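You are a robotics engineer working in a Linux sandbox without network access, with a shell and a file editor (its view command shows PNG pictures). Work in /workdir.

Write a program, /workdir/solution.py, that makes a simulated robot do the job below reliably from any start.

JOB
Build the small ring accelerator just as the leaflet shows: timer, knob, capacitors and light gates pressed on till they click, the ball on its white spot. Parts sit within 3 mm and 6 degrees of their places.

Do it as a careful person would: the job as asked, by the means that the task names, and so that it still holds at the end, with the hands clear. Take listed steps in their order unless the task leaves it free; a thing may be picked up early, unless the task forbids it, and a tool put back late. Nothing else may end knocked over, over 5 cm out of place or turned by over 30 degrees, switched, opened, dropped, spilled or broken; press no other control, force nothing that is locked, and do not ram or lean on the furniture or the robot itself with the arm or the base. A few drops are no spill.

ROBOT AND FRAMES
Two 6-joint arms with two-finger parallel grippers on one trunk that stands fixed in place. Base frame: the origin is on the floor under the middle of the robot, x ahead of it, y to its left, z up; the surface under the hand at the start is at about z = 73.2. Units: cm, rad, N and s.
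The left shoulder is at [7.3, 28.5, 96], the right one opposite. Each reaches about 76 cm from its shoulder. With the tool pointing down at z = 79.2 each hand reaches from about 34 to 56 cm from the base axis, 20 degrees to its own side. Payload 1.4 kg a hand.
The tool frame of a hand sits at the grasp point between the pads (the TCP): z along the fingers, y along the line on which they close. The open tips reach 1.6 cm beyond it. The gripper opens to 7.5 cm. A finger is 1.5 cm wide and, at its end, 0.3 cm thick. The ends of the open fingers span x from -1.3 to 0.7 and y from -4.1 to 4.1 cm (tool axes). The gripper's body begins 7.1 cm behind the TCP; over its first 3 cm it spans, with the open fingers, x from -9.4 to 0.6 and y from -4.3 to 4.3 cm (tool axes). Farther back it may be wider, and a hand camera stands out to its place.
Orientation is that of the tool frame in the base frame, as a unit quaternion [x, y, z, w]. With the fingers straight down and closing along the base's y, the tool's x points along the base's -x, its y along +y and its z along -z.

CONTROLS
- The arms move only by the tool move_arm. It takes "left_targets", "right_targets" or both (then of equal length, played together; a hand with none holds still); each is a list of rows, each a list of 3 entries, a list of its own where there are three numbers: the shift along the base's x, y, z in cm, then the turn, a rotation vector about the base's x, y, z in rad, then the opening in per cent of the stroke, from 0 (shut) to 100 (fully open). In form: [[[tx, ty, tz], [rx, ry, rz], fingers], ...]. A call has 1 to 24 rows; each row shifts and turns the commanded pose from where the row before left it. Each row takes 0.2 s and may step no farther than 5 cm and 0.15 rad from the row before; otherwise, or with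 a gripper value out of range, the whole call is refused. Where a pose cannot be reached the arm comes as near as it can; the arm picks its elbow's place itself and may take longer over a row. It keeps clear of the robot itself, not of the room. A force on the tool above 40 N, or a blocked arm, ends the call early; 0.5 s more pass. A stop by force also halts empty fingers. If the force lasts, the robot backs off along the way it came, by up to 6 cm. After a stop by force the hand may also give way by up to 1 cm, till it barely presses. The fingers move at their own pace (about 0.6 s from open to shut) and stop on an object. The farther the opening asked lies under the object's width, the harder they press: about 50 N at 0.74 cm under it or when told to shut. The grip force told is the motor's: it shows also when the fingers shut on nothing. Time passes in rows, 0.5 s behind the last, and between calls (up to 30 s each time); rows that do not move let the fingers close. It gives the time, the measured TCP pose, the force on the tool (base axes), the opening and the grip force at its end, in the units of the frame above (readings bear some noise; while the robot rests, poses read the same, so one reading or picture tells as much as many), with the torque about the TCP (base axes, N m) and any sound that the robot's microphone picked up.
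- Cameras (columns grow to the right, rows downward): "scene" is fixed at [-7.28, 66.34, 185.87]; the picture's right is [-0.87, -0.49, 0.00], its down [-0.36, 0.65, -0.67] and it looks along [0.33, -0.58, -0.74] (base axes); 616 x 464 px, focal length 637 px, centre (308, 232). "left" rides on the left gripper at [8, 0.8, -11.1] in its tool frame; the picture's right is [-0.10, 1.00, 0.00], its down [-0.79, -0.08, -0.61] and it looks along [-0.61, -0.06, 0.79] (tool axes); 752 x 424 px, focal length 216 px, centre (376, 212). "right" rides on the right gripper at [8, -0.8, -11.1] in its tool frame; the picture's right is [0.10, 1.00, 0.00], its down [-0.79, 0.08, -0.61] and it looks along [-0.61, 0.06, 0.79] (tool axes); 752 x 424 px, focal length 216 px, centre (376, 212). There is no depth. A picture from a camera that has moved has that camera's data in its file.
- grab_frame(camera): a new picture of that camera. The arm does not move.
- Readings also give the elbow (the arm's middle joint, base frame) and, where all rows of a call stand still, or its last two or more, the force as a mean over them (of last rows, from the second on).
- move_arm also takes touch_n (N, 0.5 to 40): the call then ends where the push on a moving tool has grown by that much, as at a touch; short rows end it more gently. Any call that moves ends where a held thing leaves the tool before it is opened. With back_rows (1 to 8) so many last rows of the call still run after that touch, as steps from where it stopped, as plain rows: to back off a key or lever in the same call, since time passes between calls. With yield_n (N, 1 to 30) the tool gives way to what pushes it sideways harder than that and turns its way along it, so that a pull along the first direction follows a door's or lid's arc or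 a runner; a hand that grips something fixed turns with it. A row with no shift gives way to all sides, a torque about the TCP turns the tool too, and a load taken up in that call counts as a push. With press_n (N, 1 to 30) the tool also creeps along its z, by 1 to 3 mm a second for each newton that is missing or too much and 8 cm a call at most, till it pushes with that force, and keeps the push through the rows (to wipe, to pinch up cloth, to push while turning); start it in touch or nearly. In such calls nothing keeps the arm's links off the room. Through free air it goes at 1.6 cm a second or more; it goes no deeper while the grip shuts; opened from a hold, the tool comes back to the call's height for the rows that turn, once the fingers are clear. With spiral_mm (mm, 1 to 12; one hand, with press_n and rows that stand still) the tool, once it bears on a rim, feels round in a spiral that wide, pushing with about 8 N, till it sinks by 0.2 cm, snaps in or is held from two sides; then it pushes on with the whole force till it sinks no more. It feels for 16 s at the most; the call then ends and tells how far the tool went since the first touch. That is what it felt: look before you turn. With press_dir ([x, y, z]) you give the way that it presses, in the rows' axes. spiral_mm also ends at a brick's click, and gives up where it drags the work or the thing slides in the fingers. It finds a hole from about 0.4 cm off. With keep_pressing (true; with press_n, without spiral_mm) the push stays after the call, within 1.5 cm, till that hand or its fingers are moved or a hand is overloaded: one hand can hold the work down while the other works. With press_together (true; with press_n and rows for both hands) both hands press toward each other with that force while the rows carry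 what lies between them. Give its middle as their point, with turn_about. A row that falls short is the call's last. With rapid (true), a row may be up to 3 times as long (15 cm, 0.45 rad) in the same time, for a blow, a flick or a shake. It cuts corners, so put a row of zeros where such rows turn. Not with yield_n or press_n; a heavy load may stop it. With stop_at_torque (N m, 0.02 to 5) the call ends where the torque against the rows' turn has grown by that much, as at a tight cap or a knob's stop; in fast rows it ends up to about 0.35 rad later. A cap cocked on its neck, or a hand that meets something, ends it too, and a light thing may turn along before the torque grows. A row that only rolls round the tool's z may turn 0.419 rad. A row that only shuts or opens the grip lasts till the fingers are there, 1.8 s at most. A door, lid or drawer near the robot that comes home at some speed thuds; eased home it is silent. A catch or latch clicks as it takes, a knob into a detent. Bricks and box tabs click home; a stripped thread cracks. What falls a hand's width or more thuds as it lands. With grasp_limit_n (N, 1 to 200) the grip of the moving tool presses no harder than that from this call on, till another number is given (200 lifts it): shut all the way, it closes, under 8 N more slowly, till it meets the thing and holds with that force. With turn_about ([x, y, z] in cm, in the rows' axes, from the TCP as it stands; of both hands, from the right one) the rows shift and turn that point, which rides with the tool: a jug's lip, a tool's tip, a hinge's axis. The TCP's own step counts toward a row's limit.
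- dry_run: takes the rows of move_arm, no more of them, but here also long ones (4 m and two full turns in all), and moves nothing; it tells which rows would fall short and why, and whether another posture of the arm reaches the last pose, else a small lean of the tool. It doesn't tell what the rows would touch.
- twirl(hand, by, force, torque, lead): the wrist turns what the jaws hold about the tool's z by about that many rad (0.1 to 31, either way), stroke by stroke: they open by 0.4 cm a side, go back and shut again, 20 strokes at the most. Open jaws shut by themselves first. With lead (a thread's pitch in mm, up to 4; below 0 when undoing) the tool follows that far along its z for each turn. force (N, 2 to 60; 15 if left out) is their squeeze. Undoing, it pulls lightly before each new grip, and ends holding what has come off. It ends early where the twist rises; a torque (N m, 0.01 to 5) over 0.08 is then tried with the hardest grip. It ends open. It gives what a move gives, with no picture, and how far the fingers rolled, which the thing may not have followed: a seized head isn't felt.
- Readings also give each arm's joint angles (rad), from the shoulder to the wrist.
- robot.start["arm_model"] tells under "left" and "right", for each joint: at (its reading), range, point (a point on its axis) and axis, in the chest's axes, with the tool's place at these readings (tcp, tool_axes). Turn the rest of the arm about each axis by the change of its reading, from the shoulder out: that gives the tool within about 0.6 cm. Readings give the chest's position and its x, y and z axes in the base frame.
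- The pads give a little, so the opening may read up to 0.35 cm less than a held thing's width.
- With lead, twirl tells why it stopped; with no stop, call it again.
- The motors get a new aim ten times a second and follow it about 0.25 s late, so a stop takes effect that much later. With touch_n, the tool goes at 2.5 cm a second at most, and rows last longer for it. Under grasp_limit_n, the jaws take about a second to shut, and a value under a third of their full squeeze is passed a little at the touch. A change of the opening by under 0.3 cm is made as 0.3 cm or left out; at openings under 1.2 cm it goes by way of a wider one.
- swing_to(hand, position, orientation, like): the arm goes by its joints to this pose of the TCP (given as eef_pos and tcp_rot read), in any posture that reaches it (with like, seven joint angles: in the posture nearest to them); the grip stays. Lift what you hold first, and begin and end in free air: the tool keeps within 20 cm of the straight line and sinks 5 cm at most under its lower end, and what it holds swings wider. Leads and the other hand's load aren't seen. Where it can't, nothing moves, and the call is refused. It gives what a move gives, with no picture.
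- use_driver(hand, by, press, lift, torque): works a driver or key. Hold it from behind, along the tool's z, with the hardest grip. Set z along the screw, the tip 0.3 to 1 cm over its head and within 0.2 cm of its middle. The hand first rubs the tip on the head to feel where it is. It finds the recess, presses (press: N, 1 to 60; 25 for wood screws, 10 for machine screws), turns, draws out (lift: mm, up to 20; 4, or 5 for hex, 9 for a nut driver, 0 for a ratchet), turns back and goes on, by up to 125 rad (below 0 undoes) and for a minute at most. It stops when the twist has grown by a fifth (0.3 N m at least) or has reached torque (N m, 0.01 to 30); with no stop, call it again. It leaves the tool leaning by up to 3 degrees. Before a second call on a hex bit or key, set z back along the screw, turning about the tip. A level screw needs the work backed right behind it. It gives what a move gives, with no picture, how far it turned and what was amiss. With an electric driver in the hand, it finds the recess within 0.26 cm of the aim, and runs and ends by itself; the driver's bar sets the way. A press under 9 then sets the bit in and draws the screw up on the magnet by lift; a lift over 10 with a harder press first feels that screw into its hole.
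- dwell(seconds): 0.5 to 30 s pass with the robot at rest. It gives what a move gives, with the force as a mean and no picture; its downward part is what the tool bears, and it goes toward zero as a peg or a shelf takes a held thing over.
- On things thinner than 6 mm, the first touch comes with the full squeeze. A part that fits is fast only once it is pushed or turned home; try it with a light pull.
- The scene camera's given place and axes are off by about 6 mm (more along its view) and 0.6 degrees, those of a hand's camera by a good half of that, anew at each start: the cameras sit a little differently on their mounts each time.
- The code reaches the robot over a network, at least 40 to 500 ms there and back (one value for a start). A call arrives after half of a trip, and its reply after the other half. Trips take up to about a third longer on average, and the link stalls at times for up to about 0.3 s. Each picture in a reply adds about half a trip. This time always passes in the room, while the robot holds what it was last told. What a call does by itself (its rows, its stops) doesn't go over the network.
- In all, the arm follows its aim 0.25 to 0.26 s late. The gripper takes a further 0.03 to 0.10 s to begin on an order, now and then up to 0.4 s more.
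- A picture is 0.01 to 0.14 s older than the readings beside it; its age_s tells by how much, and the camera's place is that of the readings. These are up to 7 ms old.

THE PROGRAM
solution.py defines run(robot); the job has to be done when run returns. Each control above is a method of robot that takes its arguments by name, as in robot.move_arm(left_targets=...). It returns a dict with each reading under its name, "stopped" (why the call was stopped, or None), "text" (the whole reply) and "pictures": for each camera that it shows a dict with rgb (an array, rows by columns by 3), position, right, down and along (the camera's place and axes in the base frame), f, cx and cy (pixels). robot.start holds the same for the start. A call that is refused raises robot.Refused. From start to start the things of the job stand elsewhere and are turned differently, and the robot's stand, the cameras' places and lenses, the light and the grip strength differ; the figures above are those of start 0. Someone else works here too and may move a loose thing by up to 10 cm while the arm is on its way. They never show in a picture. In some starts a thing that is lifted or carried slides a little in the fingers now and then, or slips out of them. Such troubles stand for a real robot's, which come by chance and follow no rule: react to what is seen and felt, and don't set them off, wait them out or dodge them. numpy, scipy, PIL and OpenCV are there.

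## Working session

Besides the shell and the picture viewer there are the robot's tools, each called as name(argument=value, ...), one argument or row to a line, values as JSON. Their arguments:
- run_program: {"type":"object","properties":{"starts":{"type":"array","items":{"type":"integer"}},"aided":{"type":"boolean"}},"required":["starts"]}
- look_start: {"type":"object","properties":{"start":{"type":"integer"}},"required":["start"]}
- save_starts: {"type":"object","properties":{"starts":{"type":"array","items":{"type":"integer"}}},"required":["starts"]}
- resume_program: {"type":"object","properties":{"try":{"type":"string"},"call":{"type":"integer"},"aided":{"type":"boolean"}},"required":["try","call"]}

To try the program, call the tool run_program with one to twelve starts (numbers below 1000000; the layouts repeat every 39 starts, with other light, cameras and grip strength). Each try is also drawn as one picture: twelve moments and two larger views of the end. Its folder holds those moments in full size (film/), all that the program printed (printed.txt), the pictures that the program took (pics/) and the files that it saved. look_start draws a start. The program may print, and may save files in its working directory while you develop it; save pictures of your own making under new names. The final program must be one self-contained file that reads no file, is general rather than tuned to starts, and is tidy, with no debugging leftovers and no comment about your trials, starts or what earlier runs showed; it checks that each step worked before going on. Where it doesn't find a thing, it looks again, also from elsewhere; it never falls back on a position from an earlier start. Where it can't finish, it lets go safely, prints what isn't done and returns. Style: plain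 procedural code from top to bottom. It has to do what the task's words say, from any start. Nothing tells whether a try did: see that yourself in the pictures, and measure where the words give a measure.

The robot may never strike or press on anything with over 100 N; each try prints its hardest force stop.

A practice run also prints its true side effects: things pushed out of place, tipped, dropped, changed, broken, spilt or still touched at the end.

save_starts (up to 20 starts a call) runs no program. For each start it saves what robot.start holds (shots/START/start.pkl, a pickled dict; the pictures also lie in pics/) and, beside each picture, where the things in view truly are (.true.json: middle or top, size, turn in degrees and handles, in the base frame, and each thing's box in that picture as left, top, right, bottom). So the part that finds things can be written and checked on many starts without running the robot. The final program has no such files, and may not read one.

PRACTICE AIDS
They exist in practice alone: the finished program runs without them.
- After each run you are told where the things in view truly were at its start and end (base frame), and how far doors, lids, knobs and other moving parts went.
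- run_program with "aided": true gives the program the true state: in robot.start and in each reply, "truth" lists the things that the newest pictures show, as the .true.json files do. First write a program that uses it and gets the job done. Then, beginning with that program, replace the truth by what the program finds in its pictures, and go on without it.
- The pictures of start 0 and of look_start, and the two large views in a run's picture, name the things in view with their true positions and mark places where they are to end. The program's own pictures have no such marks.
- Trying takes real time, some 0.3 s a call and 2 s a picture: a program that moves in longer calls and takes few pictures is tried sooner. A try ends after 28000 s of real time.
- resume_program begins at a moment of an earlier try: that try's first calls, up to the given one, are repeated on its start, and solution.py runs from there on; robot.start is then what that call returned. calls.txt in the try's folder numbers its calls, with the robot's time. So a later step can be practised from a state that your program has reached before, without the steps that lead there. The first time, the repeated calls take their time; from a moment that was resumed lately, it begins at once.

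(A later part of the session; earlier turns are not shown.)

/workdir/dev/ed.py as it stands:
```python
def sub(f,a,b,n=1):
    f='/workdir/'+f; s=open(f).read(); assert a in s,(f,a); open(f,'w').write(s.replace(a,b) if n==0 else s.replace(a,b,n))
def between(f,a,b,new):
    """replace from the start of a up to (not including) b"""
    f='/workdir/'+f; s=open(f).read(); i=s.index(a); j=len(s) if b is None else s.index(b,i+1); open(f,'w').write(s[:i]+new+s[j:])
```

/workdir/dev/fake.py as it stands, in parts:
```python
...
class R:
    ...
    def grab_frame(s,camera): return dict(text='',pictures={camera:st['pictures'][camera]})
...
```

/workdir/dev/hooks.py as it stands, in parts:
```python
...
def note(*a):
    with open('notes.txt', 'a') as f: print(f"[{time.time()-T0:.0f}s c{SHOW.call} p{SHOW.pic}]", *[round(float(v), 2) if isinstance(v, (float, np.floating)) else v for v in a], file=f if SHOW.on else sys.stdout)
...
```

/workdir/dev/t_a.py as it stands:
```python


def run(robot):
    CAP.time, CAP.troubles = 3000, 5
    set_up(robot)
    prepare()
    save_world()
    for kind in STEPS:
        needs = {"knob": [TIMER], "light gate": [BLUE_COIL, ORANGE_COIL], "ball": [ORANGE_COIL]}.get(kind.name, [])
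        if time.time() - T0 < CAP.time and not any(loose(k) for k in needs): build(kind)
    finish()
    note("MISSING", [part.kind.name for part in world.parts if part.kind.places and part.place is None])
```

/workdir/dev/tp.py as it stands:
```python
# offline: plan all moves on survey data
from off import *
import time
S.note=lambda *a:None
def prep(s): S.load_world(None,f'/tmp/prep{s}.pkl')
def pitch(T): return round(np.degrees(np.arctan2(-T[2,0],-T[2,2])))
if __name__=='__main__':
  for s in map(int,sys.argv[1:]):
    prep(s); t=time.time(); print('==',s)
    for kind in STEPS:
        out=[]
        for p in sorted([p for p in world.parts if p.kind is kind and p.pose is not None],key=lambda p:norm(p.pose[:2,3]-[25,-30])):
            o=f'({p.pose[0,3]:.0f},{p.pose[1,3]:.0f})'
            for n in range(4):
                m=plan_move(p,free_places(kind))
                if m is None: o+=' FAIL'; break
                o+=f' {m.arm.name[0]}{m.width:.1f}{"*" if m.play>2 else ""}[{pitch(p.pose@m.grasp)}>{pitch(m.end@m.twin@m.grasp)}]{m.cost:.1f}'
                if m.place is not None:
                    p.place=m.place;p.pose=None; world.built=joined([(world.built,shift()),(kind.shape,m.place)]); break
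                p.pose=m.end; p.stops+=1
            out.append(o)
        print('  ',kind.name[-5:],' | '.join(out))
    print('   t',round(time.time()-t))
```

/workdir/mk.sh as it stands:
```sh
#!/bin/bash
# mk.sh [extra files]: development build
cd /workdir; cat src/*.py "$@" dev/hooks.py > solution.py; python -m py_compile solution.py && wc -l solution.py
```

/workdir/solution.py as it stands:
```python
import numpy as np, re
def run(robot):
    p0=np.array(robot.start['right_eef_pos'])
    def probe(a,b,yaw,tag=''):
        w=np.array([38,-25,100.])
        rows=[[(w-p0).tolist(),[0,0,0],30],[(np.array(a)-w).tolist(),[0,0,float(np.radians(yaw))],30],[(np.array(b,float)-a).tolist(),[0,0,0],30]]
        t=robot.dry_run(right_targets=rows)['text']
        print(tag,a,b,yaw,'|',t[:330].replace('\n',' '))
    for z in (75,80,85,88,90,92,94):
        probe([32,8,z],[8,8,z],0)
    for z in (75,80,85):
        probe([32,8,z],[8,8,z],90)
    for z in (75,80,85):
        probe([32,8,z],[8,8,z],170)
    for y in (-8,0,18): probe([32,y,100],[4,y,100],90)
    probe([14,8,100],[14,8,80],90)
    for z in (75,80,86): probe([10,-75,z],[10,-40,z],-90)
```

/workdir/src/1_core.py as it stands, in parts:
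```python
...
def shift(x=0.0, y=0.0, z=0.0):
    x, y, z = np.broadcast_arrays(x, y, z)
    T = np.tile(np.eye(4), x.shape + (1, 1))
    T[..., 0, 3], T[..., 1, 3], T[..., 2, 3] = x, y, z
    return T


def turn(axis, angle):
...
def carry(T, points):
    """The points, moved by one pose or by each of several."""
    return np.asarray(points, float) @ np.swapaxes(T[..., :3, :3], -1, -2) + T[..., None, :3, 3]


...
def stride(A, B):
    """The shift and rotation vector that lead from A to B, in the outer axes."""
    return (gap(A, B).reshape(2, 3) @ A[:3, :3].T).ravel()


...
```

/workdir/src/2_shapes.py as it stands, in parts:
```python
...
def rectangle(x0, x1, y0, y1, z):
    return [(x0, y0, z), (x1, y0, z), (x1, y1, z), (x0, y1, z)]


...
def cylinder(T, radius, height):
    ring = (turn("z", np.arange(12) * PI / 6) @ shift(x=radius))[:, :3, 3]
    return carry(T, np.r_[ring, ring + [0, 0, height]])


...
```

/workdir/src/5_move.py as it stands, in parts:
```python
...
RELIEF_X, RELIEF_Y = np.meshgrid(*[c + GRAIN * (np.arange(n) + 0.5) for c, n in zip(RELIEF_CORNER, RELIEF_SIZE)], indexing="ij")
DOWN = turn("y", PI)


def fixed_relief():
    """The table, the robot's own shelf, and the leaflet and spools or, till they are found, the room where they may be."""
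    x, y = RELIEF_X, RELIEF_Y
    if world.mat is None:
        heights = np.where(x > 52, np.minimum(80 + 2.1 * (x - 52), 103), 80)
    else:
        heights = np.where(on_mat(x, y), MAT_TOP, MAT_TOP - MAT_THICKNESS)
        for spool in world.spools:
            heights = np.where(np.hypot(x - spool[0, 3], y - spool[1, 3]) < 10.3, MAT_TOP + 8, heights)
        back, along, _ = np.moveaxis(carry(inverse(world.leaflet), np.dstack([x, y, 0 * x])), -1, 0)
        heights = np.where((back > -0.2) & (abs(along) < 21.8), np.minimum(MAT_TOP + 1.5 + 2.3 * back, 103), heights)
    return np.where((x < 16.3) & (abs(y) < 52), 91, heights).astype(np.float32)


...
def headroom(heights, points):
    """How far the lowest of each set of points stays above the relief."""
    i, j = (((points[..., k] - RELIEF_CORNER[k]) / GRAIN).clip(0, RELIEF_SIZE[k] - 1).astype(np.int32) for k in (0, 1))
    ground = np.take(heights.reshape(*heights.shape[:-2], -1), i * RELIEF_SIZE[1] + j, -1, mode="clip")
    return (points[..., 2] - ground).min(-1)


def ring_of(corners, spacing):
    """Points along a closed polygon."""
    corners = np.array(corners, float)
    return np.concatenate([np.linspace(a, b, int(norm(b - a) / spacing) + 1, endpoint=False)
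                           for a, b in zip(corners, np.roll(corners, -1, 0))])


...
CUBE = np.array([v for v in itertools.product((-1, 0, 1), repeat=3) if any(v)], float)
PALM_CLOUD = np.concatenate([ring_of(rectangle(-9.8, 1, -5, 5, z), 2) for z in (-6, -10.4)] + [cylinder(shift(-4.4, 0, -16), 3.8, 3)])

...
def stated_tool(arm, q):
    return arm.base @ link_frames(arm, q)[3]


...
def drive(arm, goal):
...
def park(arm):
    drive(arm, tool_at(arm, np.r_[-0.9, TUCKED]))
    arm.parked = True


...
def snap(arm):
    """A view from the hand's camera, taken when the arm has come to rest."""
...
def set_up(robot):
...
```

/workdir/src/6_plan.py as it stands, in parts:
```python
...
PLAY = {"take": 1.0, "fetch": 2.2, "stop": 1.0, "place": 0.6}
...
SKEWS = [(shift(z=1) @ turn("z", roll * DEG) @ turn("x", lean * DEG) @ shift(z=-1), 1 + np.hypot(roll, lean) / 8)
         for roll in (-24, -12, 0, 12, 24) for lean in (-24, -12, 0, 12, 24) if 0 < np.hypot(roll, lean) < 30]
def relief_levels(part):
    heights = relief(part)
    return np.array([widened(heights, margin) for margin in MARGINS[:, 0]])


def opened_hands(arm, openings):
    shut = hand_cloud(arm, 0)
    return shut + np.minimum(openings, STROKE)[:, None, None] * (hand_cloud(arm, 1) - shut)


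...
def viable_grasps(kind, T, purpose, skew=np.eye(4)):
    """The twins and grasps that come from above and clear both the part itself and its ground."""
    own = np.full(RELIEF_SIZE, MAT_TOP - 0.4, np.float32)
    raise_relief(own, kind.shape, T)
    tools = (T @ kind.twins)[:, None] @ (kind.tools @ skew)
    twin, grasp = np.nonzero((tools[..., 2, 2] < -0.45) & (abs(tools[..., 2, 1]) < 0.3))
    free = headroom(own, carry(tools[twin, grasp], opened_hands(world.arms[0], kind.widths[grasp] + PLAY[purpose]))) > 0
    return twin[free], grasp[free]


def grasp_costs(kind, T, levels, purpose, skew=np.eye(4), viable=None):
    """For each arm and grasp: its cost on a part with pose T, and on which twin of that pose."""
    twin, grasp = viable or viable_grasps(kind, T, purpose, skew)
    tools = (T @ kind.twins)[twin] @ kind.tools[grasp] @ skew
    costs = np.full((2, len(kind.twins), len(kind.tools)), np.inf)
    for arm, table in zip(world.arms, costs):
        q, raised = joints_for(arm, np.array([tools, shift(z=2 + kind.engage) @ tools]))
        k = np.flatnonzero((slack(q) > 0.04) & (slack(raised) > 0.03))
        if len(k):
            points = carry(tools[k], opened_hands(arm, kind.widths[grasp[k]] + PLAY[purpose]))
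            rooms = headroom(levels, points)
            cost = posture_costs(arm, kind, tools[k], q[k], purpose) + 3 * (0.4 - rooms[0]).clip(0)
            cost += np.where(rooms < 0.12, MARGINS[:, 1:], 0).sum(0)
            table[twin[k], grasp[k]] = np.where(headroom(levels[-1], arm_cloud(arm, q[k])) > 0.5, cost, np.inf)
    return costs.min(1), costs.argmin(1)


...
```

run_program(
  starts=[0],
)

```text
start 0: the program ran to its end; ended at 1 s after 20 calls; force stops 0; side effects: none; picture: runs/014_start0/film.png
truly, at the start (base frame, cm): ring board middle [40.1, -34.0, 74.7], turned -93.0 degrees; track curve middle [23.0, -1.4, 74.5], turned -3.0 degrees; track curve middle [30.6, -5.2, 74.5], turned -3.0 degrees; track curve middle [40.0, -5.8, 74.5], turned -170.0 degrees; track curve middle [54.0, -5.4, 74.5], turned -161.0 degrees; orange coil stage middle [28.5, -65.4, 75.6], turned -23.0 degrees; blue coil stage middle [26.7, -82.4, 75.6], turned -7.0 degrees; lock clip middle [33.8, 8.1, 74.9], turned -93.0 degrees; lock clip middle [48.7, 12.4, 74.9], turned 14.0 degrees; lock clip middle [52.7, 5.7, 74.9], turned -18.0 degrees; lock clip middle [57.8, 17.7, 74.7], turned -29.0 degrees; lock clip middle [37.8, 17.8, 74.7], turned -47.0 degrees; lock clip middle [23.8, 15.3, 74.9], turned 127.0 degrees; running ball middle [45.6, -81.1, 73.9], turned -157.0 degrees; light gate middle [22.2, -50.2, 73.9], turned 9.0 degrees; light gate middle [46.7, -60.4, 73.9], turned -71.0 degrees
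truly, at the end (base frame, cm): ring board middle [40.1, -34.0, 74.7], turned -93.0 degrees; track curve middle [23.0, -1.4, 74.5], turned -3.0 degrees; track curve middle [30.6, -5.2, 74.5], turned -3.0 degrees; track curve middle [40.0, -5.8, 74.5], turned -170.0 degrees; track curve middle [54.0, -5.4, 74.5], turned -161.0 degrees; orange coil stage middle [28.5, -65.4, 75.6], turned -23.0 degrees; blue coil stage middle [26.7, -82.4, 75.6], turned -7.0 degrees; lock clip middle [33.8, 8.1, 74.9], turned -93.0 degrees; lock clip middle [48.7, 12.4, 74.9], turned 14.0 degrees; lock clip middle [52.7, 5.7, 74.9], turned -18.0 degrees; lock clip middle [57.8, 17.7, 74.7], turned -29.0 degrees; lock clip middle [37.8, 17.8, 74.7], turned -47.0 degrees; lock clip middle [23.8, 15.3, 74.9], turned 127.0 degrees; running ball middle [45.6, -81.1, 73.9], turned -157.0 degrees; light gate middle [22.2, -50.2, 73.9], turned 9.0 degrees; light gate middle [46.7, -60.4, 73.9], turned -71.0 degrees
aches the last pose from here)
 [32, 8, 80] [8, 8, 80] 90 | right hand would fall short: row 2, 3 (row 2: the arm would meet the other arm; short by 26.5 cm and 1.065 rad; no clear posture reaches the last pose from here)
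 [32, 8, 85] [8, 8, 85] 90 | right hand would fall short: row 2, 3 (row 2: the arm would meet the other arm; short by 24.5 cm and 1.047 rad; no clear posture reaches the last pose from here)
 [32, 8, 75] [8, 8, 75] 170 | right hand would fall short: row 2, 3 (row 2: the arm would meet the other arm; short by 30.2 cm and 2.147 rad; no clear posture reaches the last pose from here)
 [32, 8, 80] [8, 8, 80] 170 | right hand would fall short: row 2, 3 (row 2: the arm would meet the other arm; short by 27.9 cm and 2.112 rad; no clear posture reaches the last pose from here)
 [32, 8, 85] [8, 8, 85] 170 | right hand would fall short: row 2, 3 (row 2: the arm would meet the other arm; short by 25.7 cm and 2.059 rad; no clear posture reaches the last pose from here)
 [32, -8, 100] [4, -8, 100] 90 | right hand would fall short: row 2, 3 (row 2: the arm would meet the other arm; short by 9.0 cm and 0.785 rad; no clear posture reaches the last pose from here; it does with the tool turned by [-0.192, 0.192, 0.0] rad about the base axes)
 [32, 0, 100] [4, 0, 100] 90 | right hand would fall short: row 2, 3 (row 2: the arm would meet the other arm; short by 15.1 cm and 0.925 rad; no clear posture reaches the last pose from here; it does with the tool turned by [0.0, 0.262, 0.0] rad about the base axes)
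 [32, 18, 100] [4, 18, 100] 90 | right hand would fall short: row 2, 3 (row 2: the arm would meet the other arm; short by 31.1 cm and 1.117 rad; no clear posture reaches the last pose from here)
 [14, 8, 100] [14, 8, 80] 90 | right hand would fall short: row 2, 3 (row 2: the arm would meet the other arm; short by 28.4 cm and 1.082 rad; no clear posture reaches the last pose from here)
 [10, -75, 75] [10, -40, 75] -90 | right hand would fall short: row 3 (row 3: the arm would meet the robot's body; short by 12.1 cm and 0.0 rad; no clear posture reaches the last pose from here)
 [10, -75, 80] [10, -40, 80] -90 | right hand would fall short: row 3 (row 3: the arm would meet the robot's body; short by 5.5 cm and 0.0 rad; no clear posture reaches the last pose from here)
 [10, -75, 86] [10, -40, 86] -90 | right hand would fall short: row 3 (row 3: the arm would meet the robot's body; short by 5.7 cm and 0.0 rad; no clear posture reaches the last pose from here)
```

```bash
cd /workdir; cat > dev/t_p.py <<'EOF'


def run(robot):
    import re
    set_up(robot)
    L, R = world.arms
    park(L)
    drive(R, shift(38, -15, 92) @ DOWN)
    out = []
    def probe(arm, A, B):
        rows = [[s[:3].tolist(), s[3:].tolist(), 30] for s in (stride(arm.aim, A), stride(A, B))]
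        t = robot.dry_run(**{arm.name + '_targets': rows})['text']
        m = re.search(r'row (\d): ([^;]*); short by ([\d.]+)', t)
        out.append((arm.name, A, B, t))
        note(arm.name[0], A[:3, 3], B[:3, 3], A[:3, 0], A[:3, 2], m.groups() if m else t[:60])
    for yaw in (0, 90, 170):
        for z in (75, 78, 82, 86, 88, 90, 92, 95):
            probe(R, shift(32, 8, z) @ turn('z', yaw * DEG) @ DOWN, shift(8, 8, z) @ turn('z', yaw * DEG) @ DOWN)
    for y in (-8, -3, 0, 3, 8, 14, 18):
        probe(R, shift(30, y, 95) @ turn('z', 90 * DEG) @ DOWN, shift(4, y, 95) @ turn('z', 90 * DEG) @ DOWN)
    pickle.dump(out, open('probe.pkl', 'wb'))
    for T in (shift(32, 5, 82) @ turn('z', 170 * DEG) @ DOWN, shift(30, 5, 80) @ turn('z', 0) @ turn('y', 0.3) @ DOWN):
        try:
            drive(R, T); snap(R)
        except Trouble as t: note(t)
    robot.grab_frame(camera='scene'); robot.grab_frame(camera='left')
EOF
./mk.sh dev/t_p.py
```

```text
2421 solution.py
```

run_program(
  starts=[0],
)

```text
start 0: the program ran to its end; ended at 22 s after 40 calls; force stops 0; side effects: none; picture: runs/015_start0/film.png
truly, at the start (base frame, cm): ring board middle [40.1, -34.0, 74.7], turned -93.0 degrees; track curve middle [23.0, -1.4, 74.5], turned -3.0 degrees; track curve middle [30.6, -5.2, 74.5], turned -3.0 degrees; track curve middle [40.0, -5.8, 74.5], turned -170.0 degrees; track curve middle [54.0, -5.4, 74.5], turned -161.0 degrees; orange coil stage middle [28.5, -65.4, 75.6], turned -23.0 degrees; blue coil stage middle [26.7, -82.4, 75.6], turned -7.0 degrees; lock clip middle [33.8, 8.1, 74.9], turned -93.0 degrees; lock clip middle [48.7, 12.4, 74.9], turned 14.0 degrees; lock clip middle [52.7, 5.7, 74.9], turned -18.0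 degrees; lock clip middle [57.8, 17.7, 74.7], turned -29.0 degrees; lock clip middle [37.8, 17.8, 74.7], turned -47.0 degrees; lock clip middle [23.8, 15.3, 74.9], turned 127.0 degrees; running ball middle [45.6, -81.1, 73.9], turned -157.0 degrees; light gate middle [22.2, -50.2, 73.9], turned 9.0 degrees; light gate middle [46.7, -60.4, 73.9], turned -71.0 degrees
truly, at the end (base frame, cm): ring board middle [40.1, -34.0, 74.7], turned -93.0 degrees; track curve middle [23.0, -1.4, 74.5], turned -3.0 degrees; track curve middle [30.6, -5.2, 74.5], turned -3.0 degrees; track curve middle [40.0, -5.8, 74.5], turned -170.0 degrees; track curve middle [54.0, -5.4, 74.5], turned -161.0 degrees; orange coil stage middle [28.5, -65.4, 75.6], turned -23.0 degrees; blue coil stage middle [26.7, -82.4, 75.6], turned -7.0 degrees; lock clip middle [33.8, 8.1, 74.9], turned -93.0 degrees; lock clip middle [48.7, 12.4, 74.9], turned 14.0 degrees; lock clip middle [52.7, 5.7, 74.9], turned -18.0 degrees; lock clip middle [57.8, 17.7, 74.7], turned -29.0 degrees; lock clip middle [37.8, 17.8, 74.7], turned -47.0 degrees; lock clip middle [23.8, 15.3, 74.9], turned 127.0 degrees; light gate middle [46.7, -60.4, 73.9], turned -71.0 degrees; film capacitor middle [17.3, -82.4, 74.3], turned 170.0 degrees; film capacitor middle [32.2, -74.4, 74.3], turned 74.0 degrees
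```

```bash
cd /workdir; grep -v TEXT runs/015_start0/notes.txt | sed -E 's/^\[[^]]*\] //; s/ +/ /g' | cut -c1-170; ls runs/015_start0/pics
```

```text
r [32. 8. 75.] [ 8. 8. 75.] [-1. 0. -0.] [ 0. 0. -1.] ('2', "the arm would meet the robot's body", '17.4')
r [32. 8. 78.] [ 8. 8. 78.] [-1. 0. -0.] [ 0. 0. -1.] ('2', "the arm would meet the robot's body", '9.1')
r [32. 8. 82.] [ 8. 8. 82.] [-1. 0. -0.] [ 0. 0. -1.] ('2', "the arm would meet the robot's body", '9.1')
r [32. 8. 86.] [ 8. 8. 86.] [-1. 0. -0.] [ 0. 0. -1.] ('2', "the arm would meet the robot's body", '9.1')
r [32. 8. 88.] [ 8. 8. 88.] [-1. 0. -0.] [ 0. 0. -1.] every row is in reach
r [32. 8. 90.] [ 8. 8. 90.] [-1. 0. -0.] [ 0. 0. -1.] every row is in reach
r [32. 8. 92.] [ 8. 8. 92.] [-1. 0. -0.] [ 0. 0. -1.] every row is in reach
r [32. 8. 95.] [ 8. 8. 95.] [-1. 0. -0.] [ 0. 0. -1.] ('1', 'joint 4 at its end (1 is at the shoulder)', '3.4')
r [32. 8. 75.] [ 8. 8. 75.] [-0. -1. -0.] [ 0. 0. -1.] ('2', "the arm would meet the robot's body", '14.9')
r [32. 8. 78.] [ 8. 8. 78.] [-0. -1. -0.] [ 0. 0. -1.] ('2', "the arm would meet the robot's body", '14.9')
r [32. 8. 82.] [ 8. 8. 82.] [-0. -1. -0.] [ 0. 0. -1.] ('2', "the arm would meet the robot's body", '14.0')
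r [32. 8. 86.] [ 8. 8. 86.] [-0. -1. -0.] [ 0. 0. -1.] ('2', "the arm would meet the robot's body", '12.7')
r [32. 8. 88.] [ 8. 8. 88.] [-0. -1. -0.] [ 0. 0. -1.] every row is in reach
r [32. 8. 90.] [ 8. 8. 90.] [-0. -1. -0.] [ 0. 0. -1.] every row is in reach
r [32. 8. 92.] [ 8. 8. 92.] [-0. -1. -0.] [ 0. 0. -1.] ('1', 'joint 4 at its end (1 is at the shoulder)', '1.6')
r [32. 8. 95.] [ 8. 8. 95.] [-0. -1. -0.] [ 0. 0. -1.] ('1', 'joint 4 at its end (1 is at the shoulder)', '5.2')
r [32. 8. 75.] [ 8. 8. 75.] [ 0.98 -0.17 -0. ] [-0. 0. -1.] ('2', "the arm would meet the robot's body", '18.9')
r [32. 8. 78.] [ 8. 8. 78.] [ 0.98 -0.17 -0. ] [-0. 0. -1.] ('2', "the arm would meet the robot's body", '18.9')
r [32. 8. 82.] [ 8. 8. 82.] [ 0.98 -0.17 -0. ] [-0. 0. -1.] ('2', "the arm would meet the robot's body", '15.0')
r [32. 8. 86.] [ 8. 8. 86.] [ 0.98 -0.17 -0. ] [-0. 0. -1.] ('2', "the arm would meet the robot's body", '10.6')
r [32. 8. 88.] [ 8. 8. 88.] [ 0.98 -0.17 -0. ] [-0. 0. -1.] every row is in reach
r [32. 8. 90.] [ 8. 8. 90.] [ 0.98 -0.17 -0. ] [-0. 0. -1.] every row is in reach
r [32. 8. 92.] [ 8. 8. 92.] [ 0.98 -0.17 -0. ] [-0. 0. -1.] every row is in reach
r [32. 8. 95.] [ 8. 8. 95.] [ 0.98 -0.17 -0. ] [-0. 0. -1.] every row is in reach
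r [30. -8. 95.] [ 4. -8. 95.] [-0. -1. -0.] [ 0. 0. -1.] ('2', "the arm would meet the robot's body", '0.5')
r [30. -3. 95.] [ 4. -3. 95.] [-0. -1. -0.] [ 0. 0. -1.] ('2', "the arm would meet the robot's body", '0.5')
r [30. 0. 95.] [ 4. 0. 95.] [-0. -1. -0.] [ 0. 0. -1.] ('2', "the arm would meet the robot's body", '0.5')
r [30. 3. 95.] [ 4. 3. 95.] [-0. -1. -0.] [ 0. 0. -1.] every row is in reach
r [30. 8. 95.] [ 4. 8. 95.] [-0. -1. -0.] [ 0. 0. -1.] ('1', 'joint 4 at its end (1 is at the shoulder)', '3.8')
r [30. 14. 95.] [ 4. 14. 95.] [-0. -1. -0.] [ 0. 0. -1.] ('1', 'joint 4 at its end (1 is at the shoulder)', '11.0')
r [30. 18. 95.] [ 4. 18. 95.] [-0. -1. -0.] [ 0. 0. -1.] ('1', 'joint 4 at its end (1 is at the shoulder)', '15.2')
END cpu 1.05 MB 117
000_left.json
000_left.png
000_right.json
000_right.png
000_scene.json
000_scene.png
037_right.json
037_right.png
041_right.json
041_right.png
042_scene.json
042_scene.png
043_left.json
043_left.png
```

```bash
cd /workdir/dev; cat > e1.py <<'EOF'
from ed import *
sub('src/5_move.py','''DOWN = turn("y", PI)
''','''DOWN = turn("y", PI)
SHELF_EDGE, SHELF_HALF = 16.5, 45.5
ROBOT_BODY = np.select([np.hypot(RELIEF_X - 6, abs(RELIEF_Y) - 30) < 7.5, (RELIEF_X < SHELF_EDGE) & (abs(RELIEF_Y) < SHELF_HALF)],
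                       [101, 86.4]).astype(np.float32)
''')
sub('src/5_move.py','''"""The table, the robot's own shelf, and''','''"""The table, the robot's own body, and''')
sub('src/5_move.py','''return np.where((x < 16.3) & (abs(y) < 52), 91, heights).astype(np.float32)''','''return np.maximum(heights, ROBOT_BODY).astype(np.float32)''')
sub('src/5_move.py','''PALM_CLOUD = np.concatenate([ring_of(rectangle(-9.8, 1, -5, 5, z), 2) for z in (-6, -10.4)] + [cylinder(shift(-4.4, 0, -16), 3.8, 3)])''',
'''PALM_CLOUD = np.concatenate([ring_of(rectangle(-9.5, 0.7, -4.5, 4.5, z), 2) for z in (-6.6, -10.4)] + [cylinder(shift(-4.4, 0, -16), 3.8, 3)])''')
sub('src/6_plan.py','''(abs(tools[..., 2, 1]) < 0.3))''','''(abs(tools[..., 2, 1]) < (0.45 if purpose == "fetch" else 0.3)))''')
sub('src/6_plan.py','''            points = carry(tools[k], opened_hands(arm, kind.widths[grasp[k]] + PLAY[purpose]))
            rooms = headroom(levels, points)
''','''            hands = opened_hands(arm, kind.widths[grasp[k]] + PLAY[purpose])
            rooms = headroom(levels, carry(tools[k], hands))
            if T[0, 3] < SHELF_EDGE + 14:
                rooms = np.minimum(rooms, 10 * headroom(ROBOT_BODY, carry(stated_tool(arm, q[k]), hands)))
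''')
EOF
python e1.py; cd ..; ./mk.sh dev/t_a.py; cd dev; cat > feas.py <<'EOF'
# feasibility of single parts near and far
from tp import *
prep(1); world.parts=[]; world.built=BARE_BOARD; world.board_known=False
rng=np.random.default_rng(0)
def best(kind,T):
    p=Record(kind=kind,pose=T,place=None); levels=relief_levels(p)
    c=(grasp_costs(kind,T,levels,'take')[0]+kind.costs).min()
    if c<np.inf: return 't'
    for skew,cost in sorted(SKEWS,key=lambda s:s[1]):
        if np.isfinite(grasp_costs(kind,T,levels,'fetch',skew)[0]).any(): return 'f' if cost<3.3 else 'F'
    return '-'
if sys.argv[1]=='near':
  for kind,ys in ((CURVE,(0,12,25)),(CLIP,(0,12,21,30,36)),(BLUE_COIL,(-37,-45)),(GATE,(-30,-37,-45)),(BALL,(-30,-37,-45))):
    for y in ys:
        print(kind.name[-5:],y,*[f"x{x}:"+''.join(best(kind,shift(x,y,MAT_TOP)@turn('z',a*DEG)@kind.rests[0]) for a in (range(0,360,45) if kind is CURVE else range(0,180,30) if kind is not BALL else [0])) for x in (16,18,20,23)],flush=True)
else:
  world.spools=[]; world.leaflet=shift(200); world.fixed=fixed_relief()
  for kind in (CURVE,CLIP,BLUE_COIL,GATE,CAPACITOR,TIMER,KNOB,BALL):
    print(kind.name[-5:],*[f"d{d}:"+''.join(best(kind,shift(6+d*.9,-30-d*.436,73)@turn('z',a*DEG)@kind.rests[0]) for a in (range(0,180,30) if kind is not BALL else [0])) for d in (66,68,70,71,72,73)],flush=True)
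EOF
python feas.py near > /tmp/a.txt & python feas.py far > /tmp/b.txt; wait; cat /tmp/a.txt /tmp/b.txt
```

```text
2412 solution.py
curve 0 x16:--tt-tt- x18:-ttt-ttt x20:fttttttt x23:tttttttt
curve 12 x16:--tt-tt- x18:-ttt-ttt x20:fttttttt x23:tttttttt
curve 25 x16:--tt-tt- x18:-ttt-ttt x20:fttttttt x23:tttttttt
 clip 0 x16:------ x18:tttttt x20:tttttt x23:tttttt
 clip 12 x16:------ x18:tttttt x20:tttttt x23:tttttt
 clip 21 x16:------ x18:tttttt x20:tttttt x23:tttttt
 clip 30 x16:------ x18:tttttt x20:tttttt x23:tttttt
 clip 36 x16:------ x18:tttttt x20:tttttt x23:tttttt
 coil -37 x16:tt---t x18:ttt-tt x20:ttt-tt x23:tttttt
 coil -45 x16:tttttt x18:tttttt x20:tttttt x23:tttttt
 gate -30 x16:t----- x18:ttftft x20:tttttt x23:tttttt
 gate -37 x16:t----- x18:tttttt x20:tttttt x23:tttttt
 gate -45 x16:tttttt x18:tttttt x20:tttttt x23:tttttt
ball -30 x16:- x18:t x20:t x23:t
ball -37 x16:- x18:t x20:t x23:t
ball -45 x16:f x18:t x20:t x23:t
curve d66:ttttff d68:ttttfF d70:fttfF- d71:fttf-- d72:FttF-- d73:FtfF--
 clip d66:tttttt d68:tttttt d70:fftfft d71:fftfft d72:fFtfFt d73:-Ff-Ff
 coil d66:tf-ftt d68:tf-Ftt d70:tF-Fft d71:fF--ft d72:f---ft d73:f---ft
 gate d66:tttttt d68:tftttt d70:fFff-t d71:-----t d72:------ d73:------
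citor d66:tttttt d68:ttttft d70:-ftfF- d71:-FtF-- d72:------ d73:------
timer d66:tttttt d68:tftttt d70:fF-fft d71:fF--Ft d72:F---FF d73:-----F
knob d66:tttttt d68:tttttt d70:ffffff d71:------ d72:------ d73:------
ball d66:t d68:t d70:t d71:- d72:- d73:-
```

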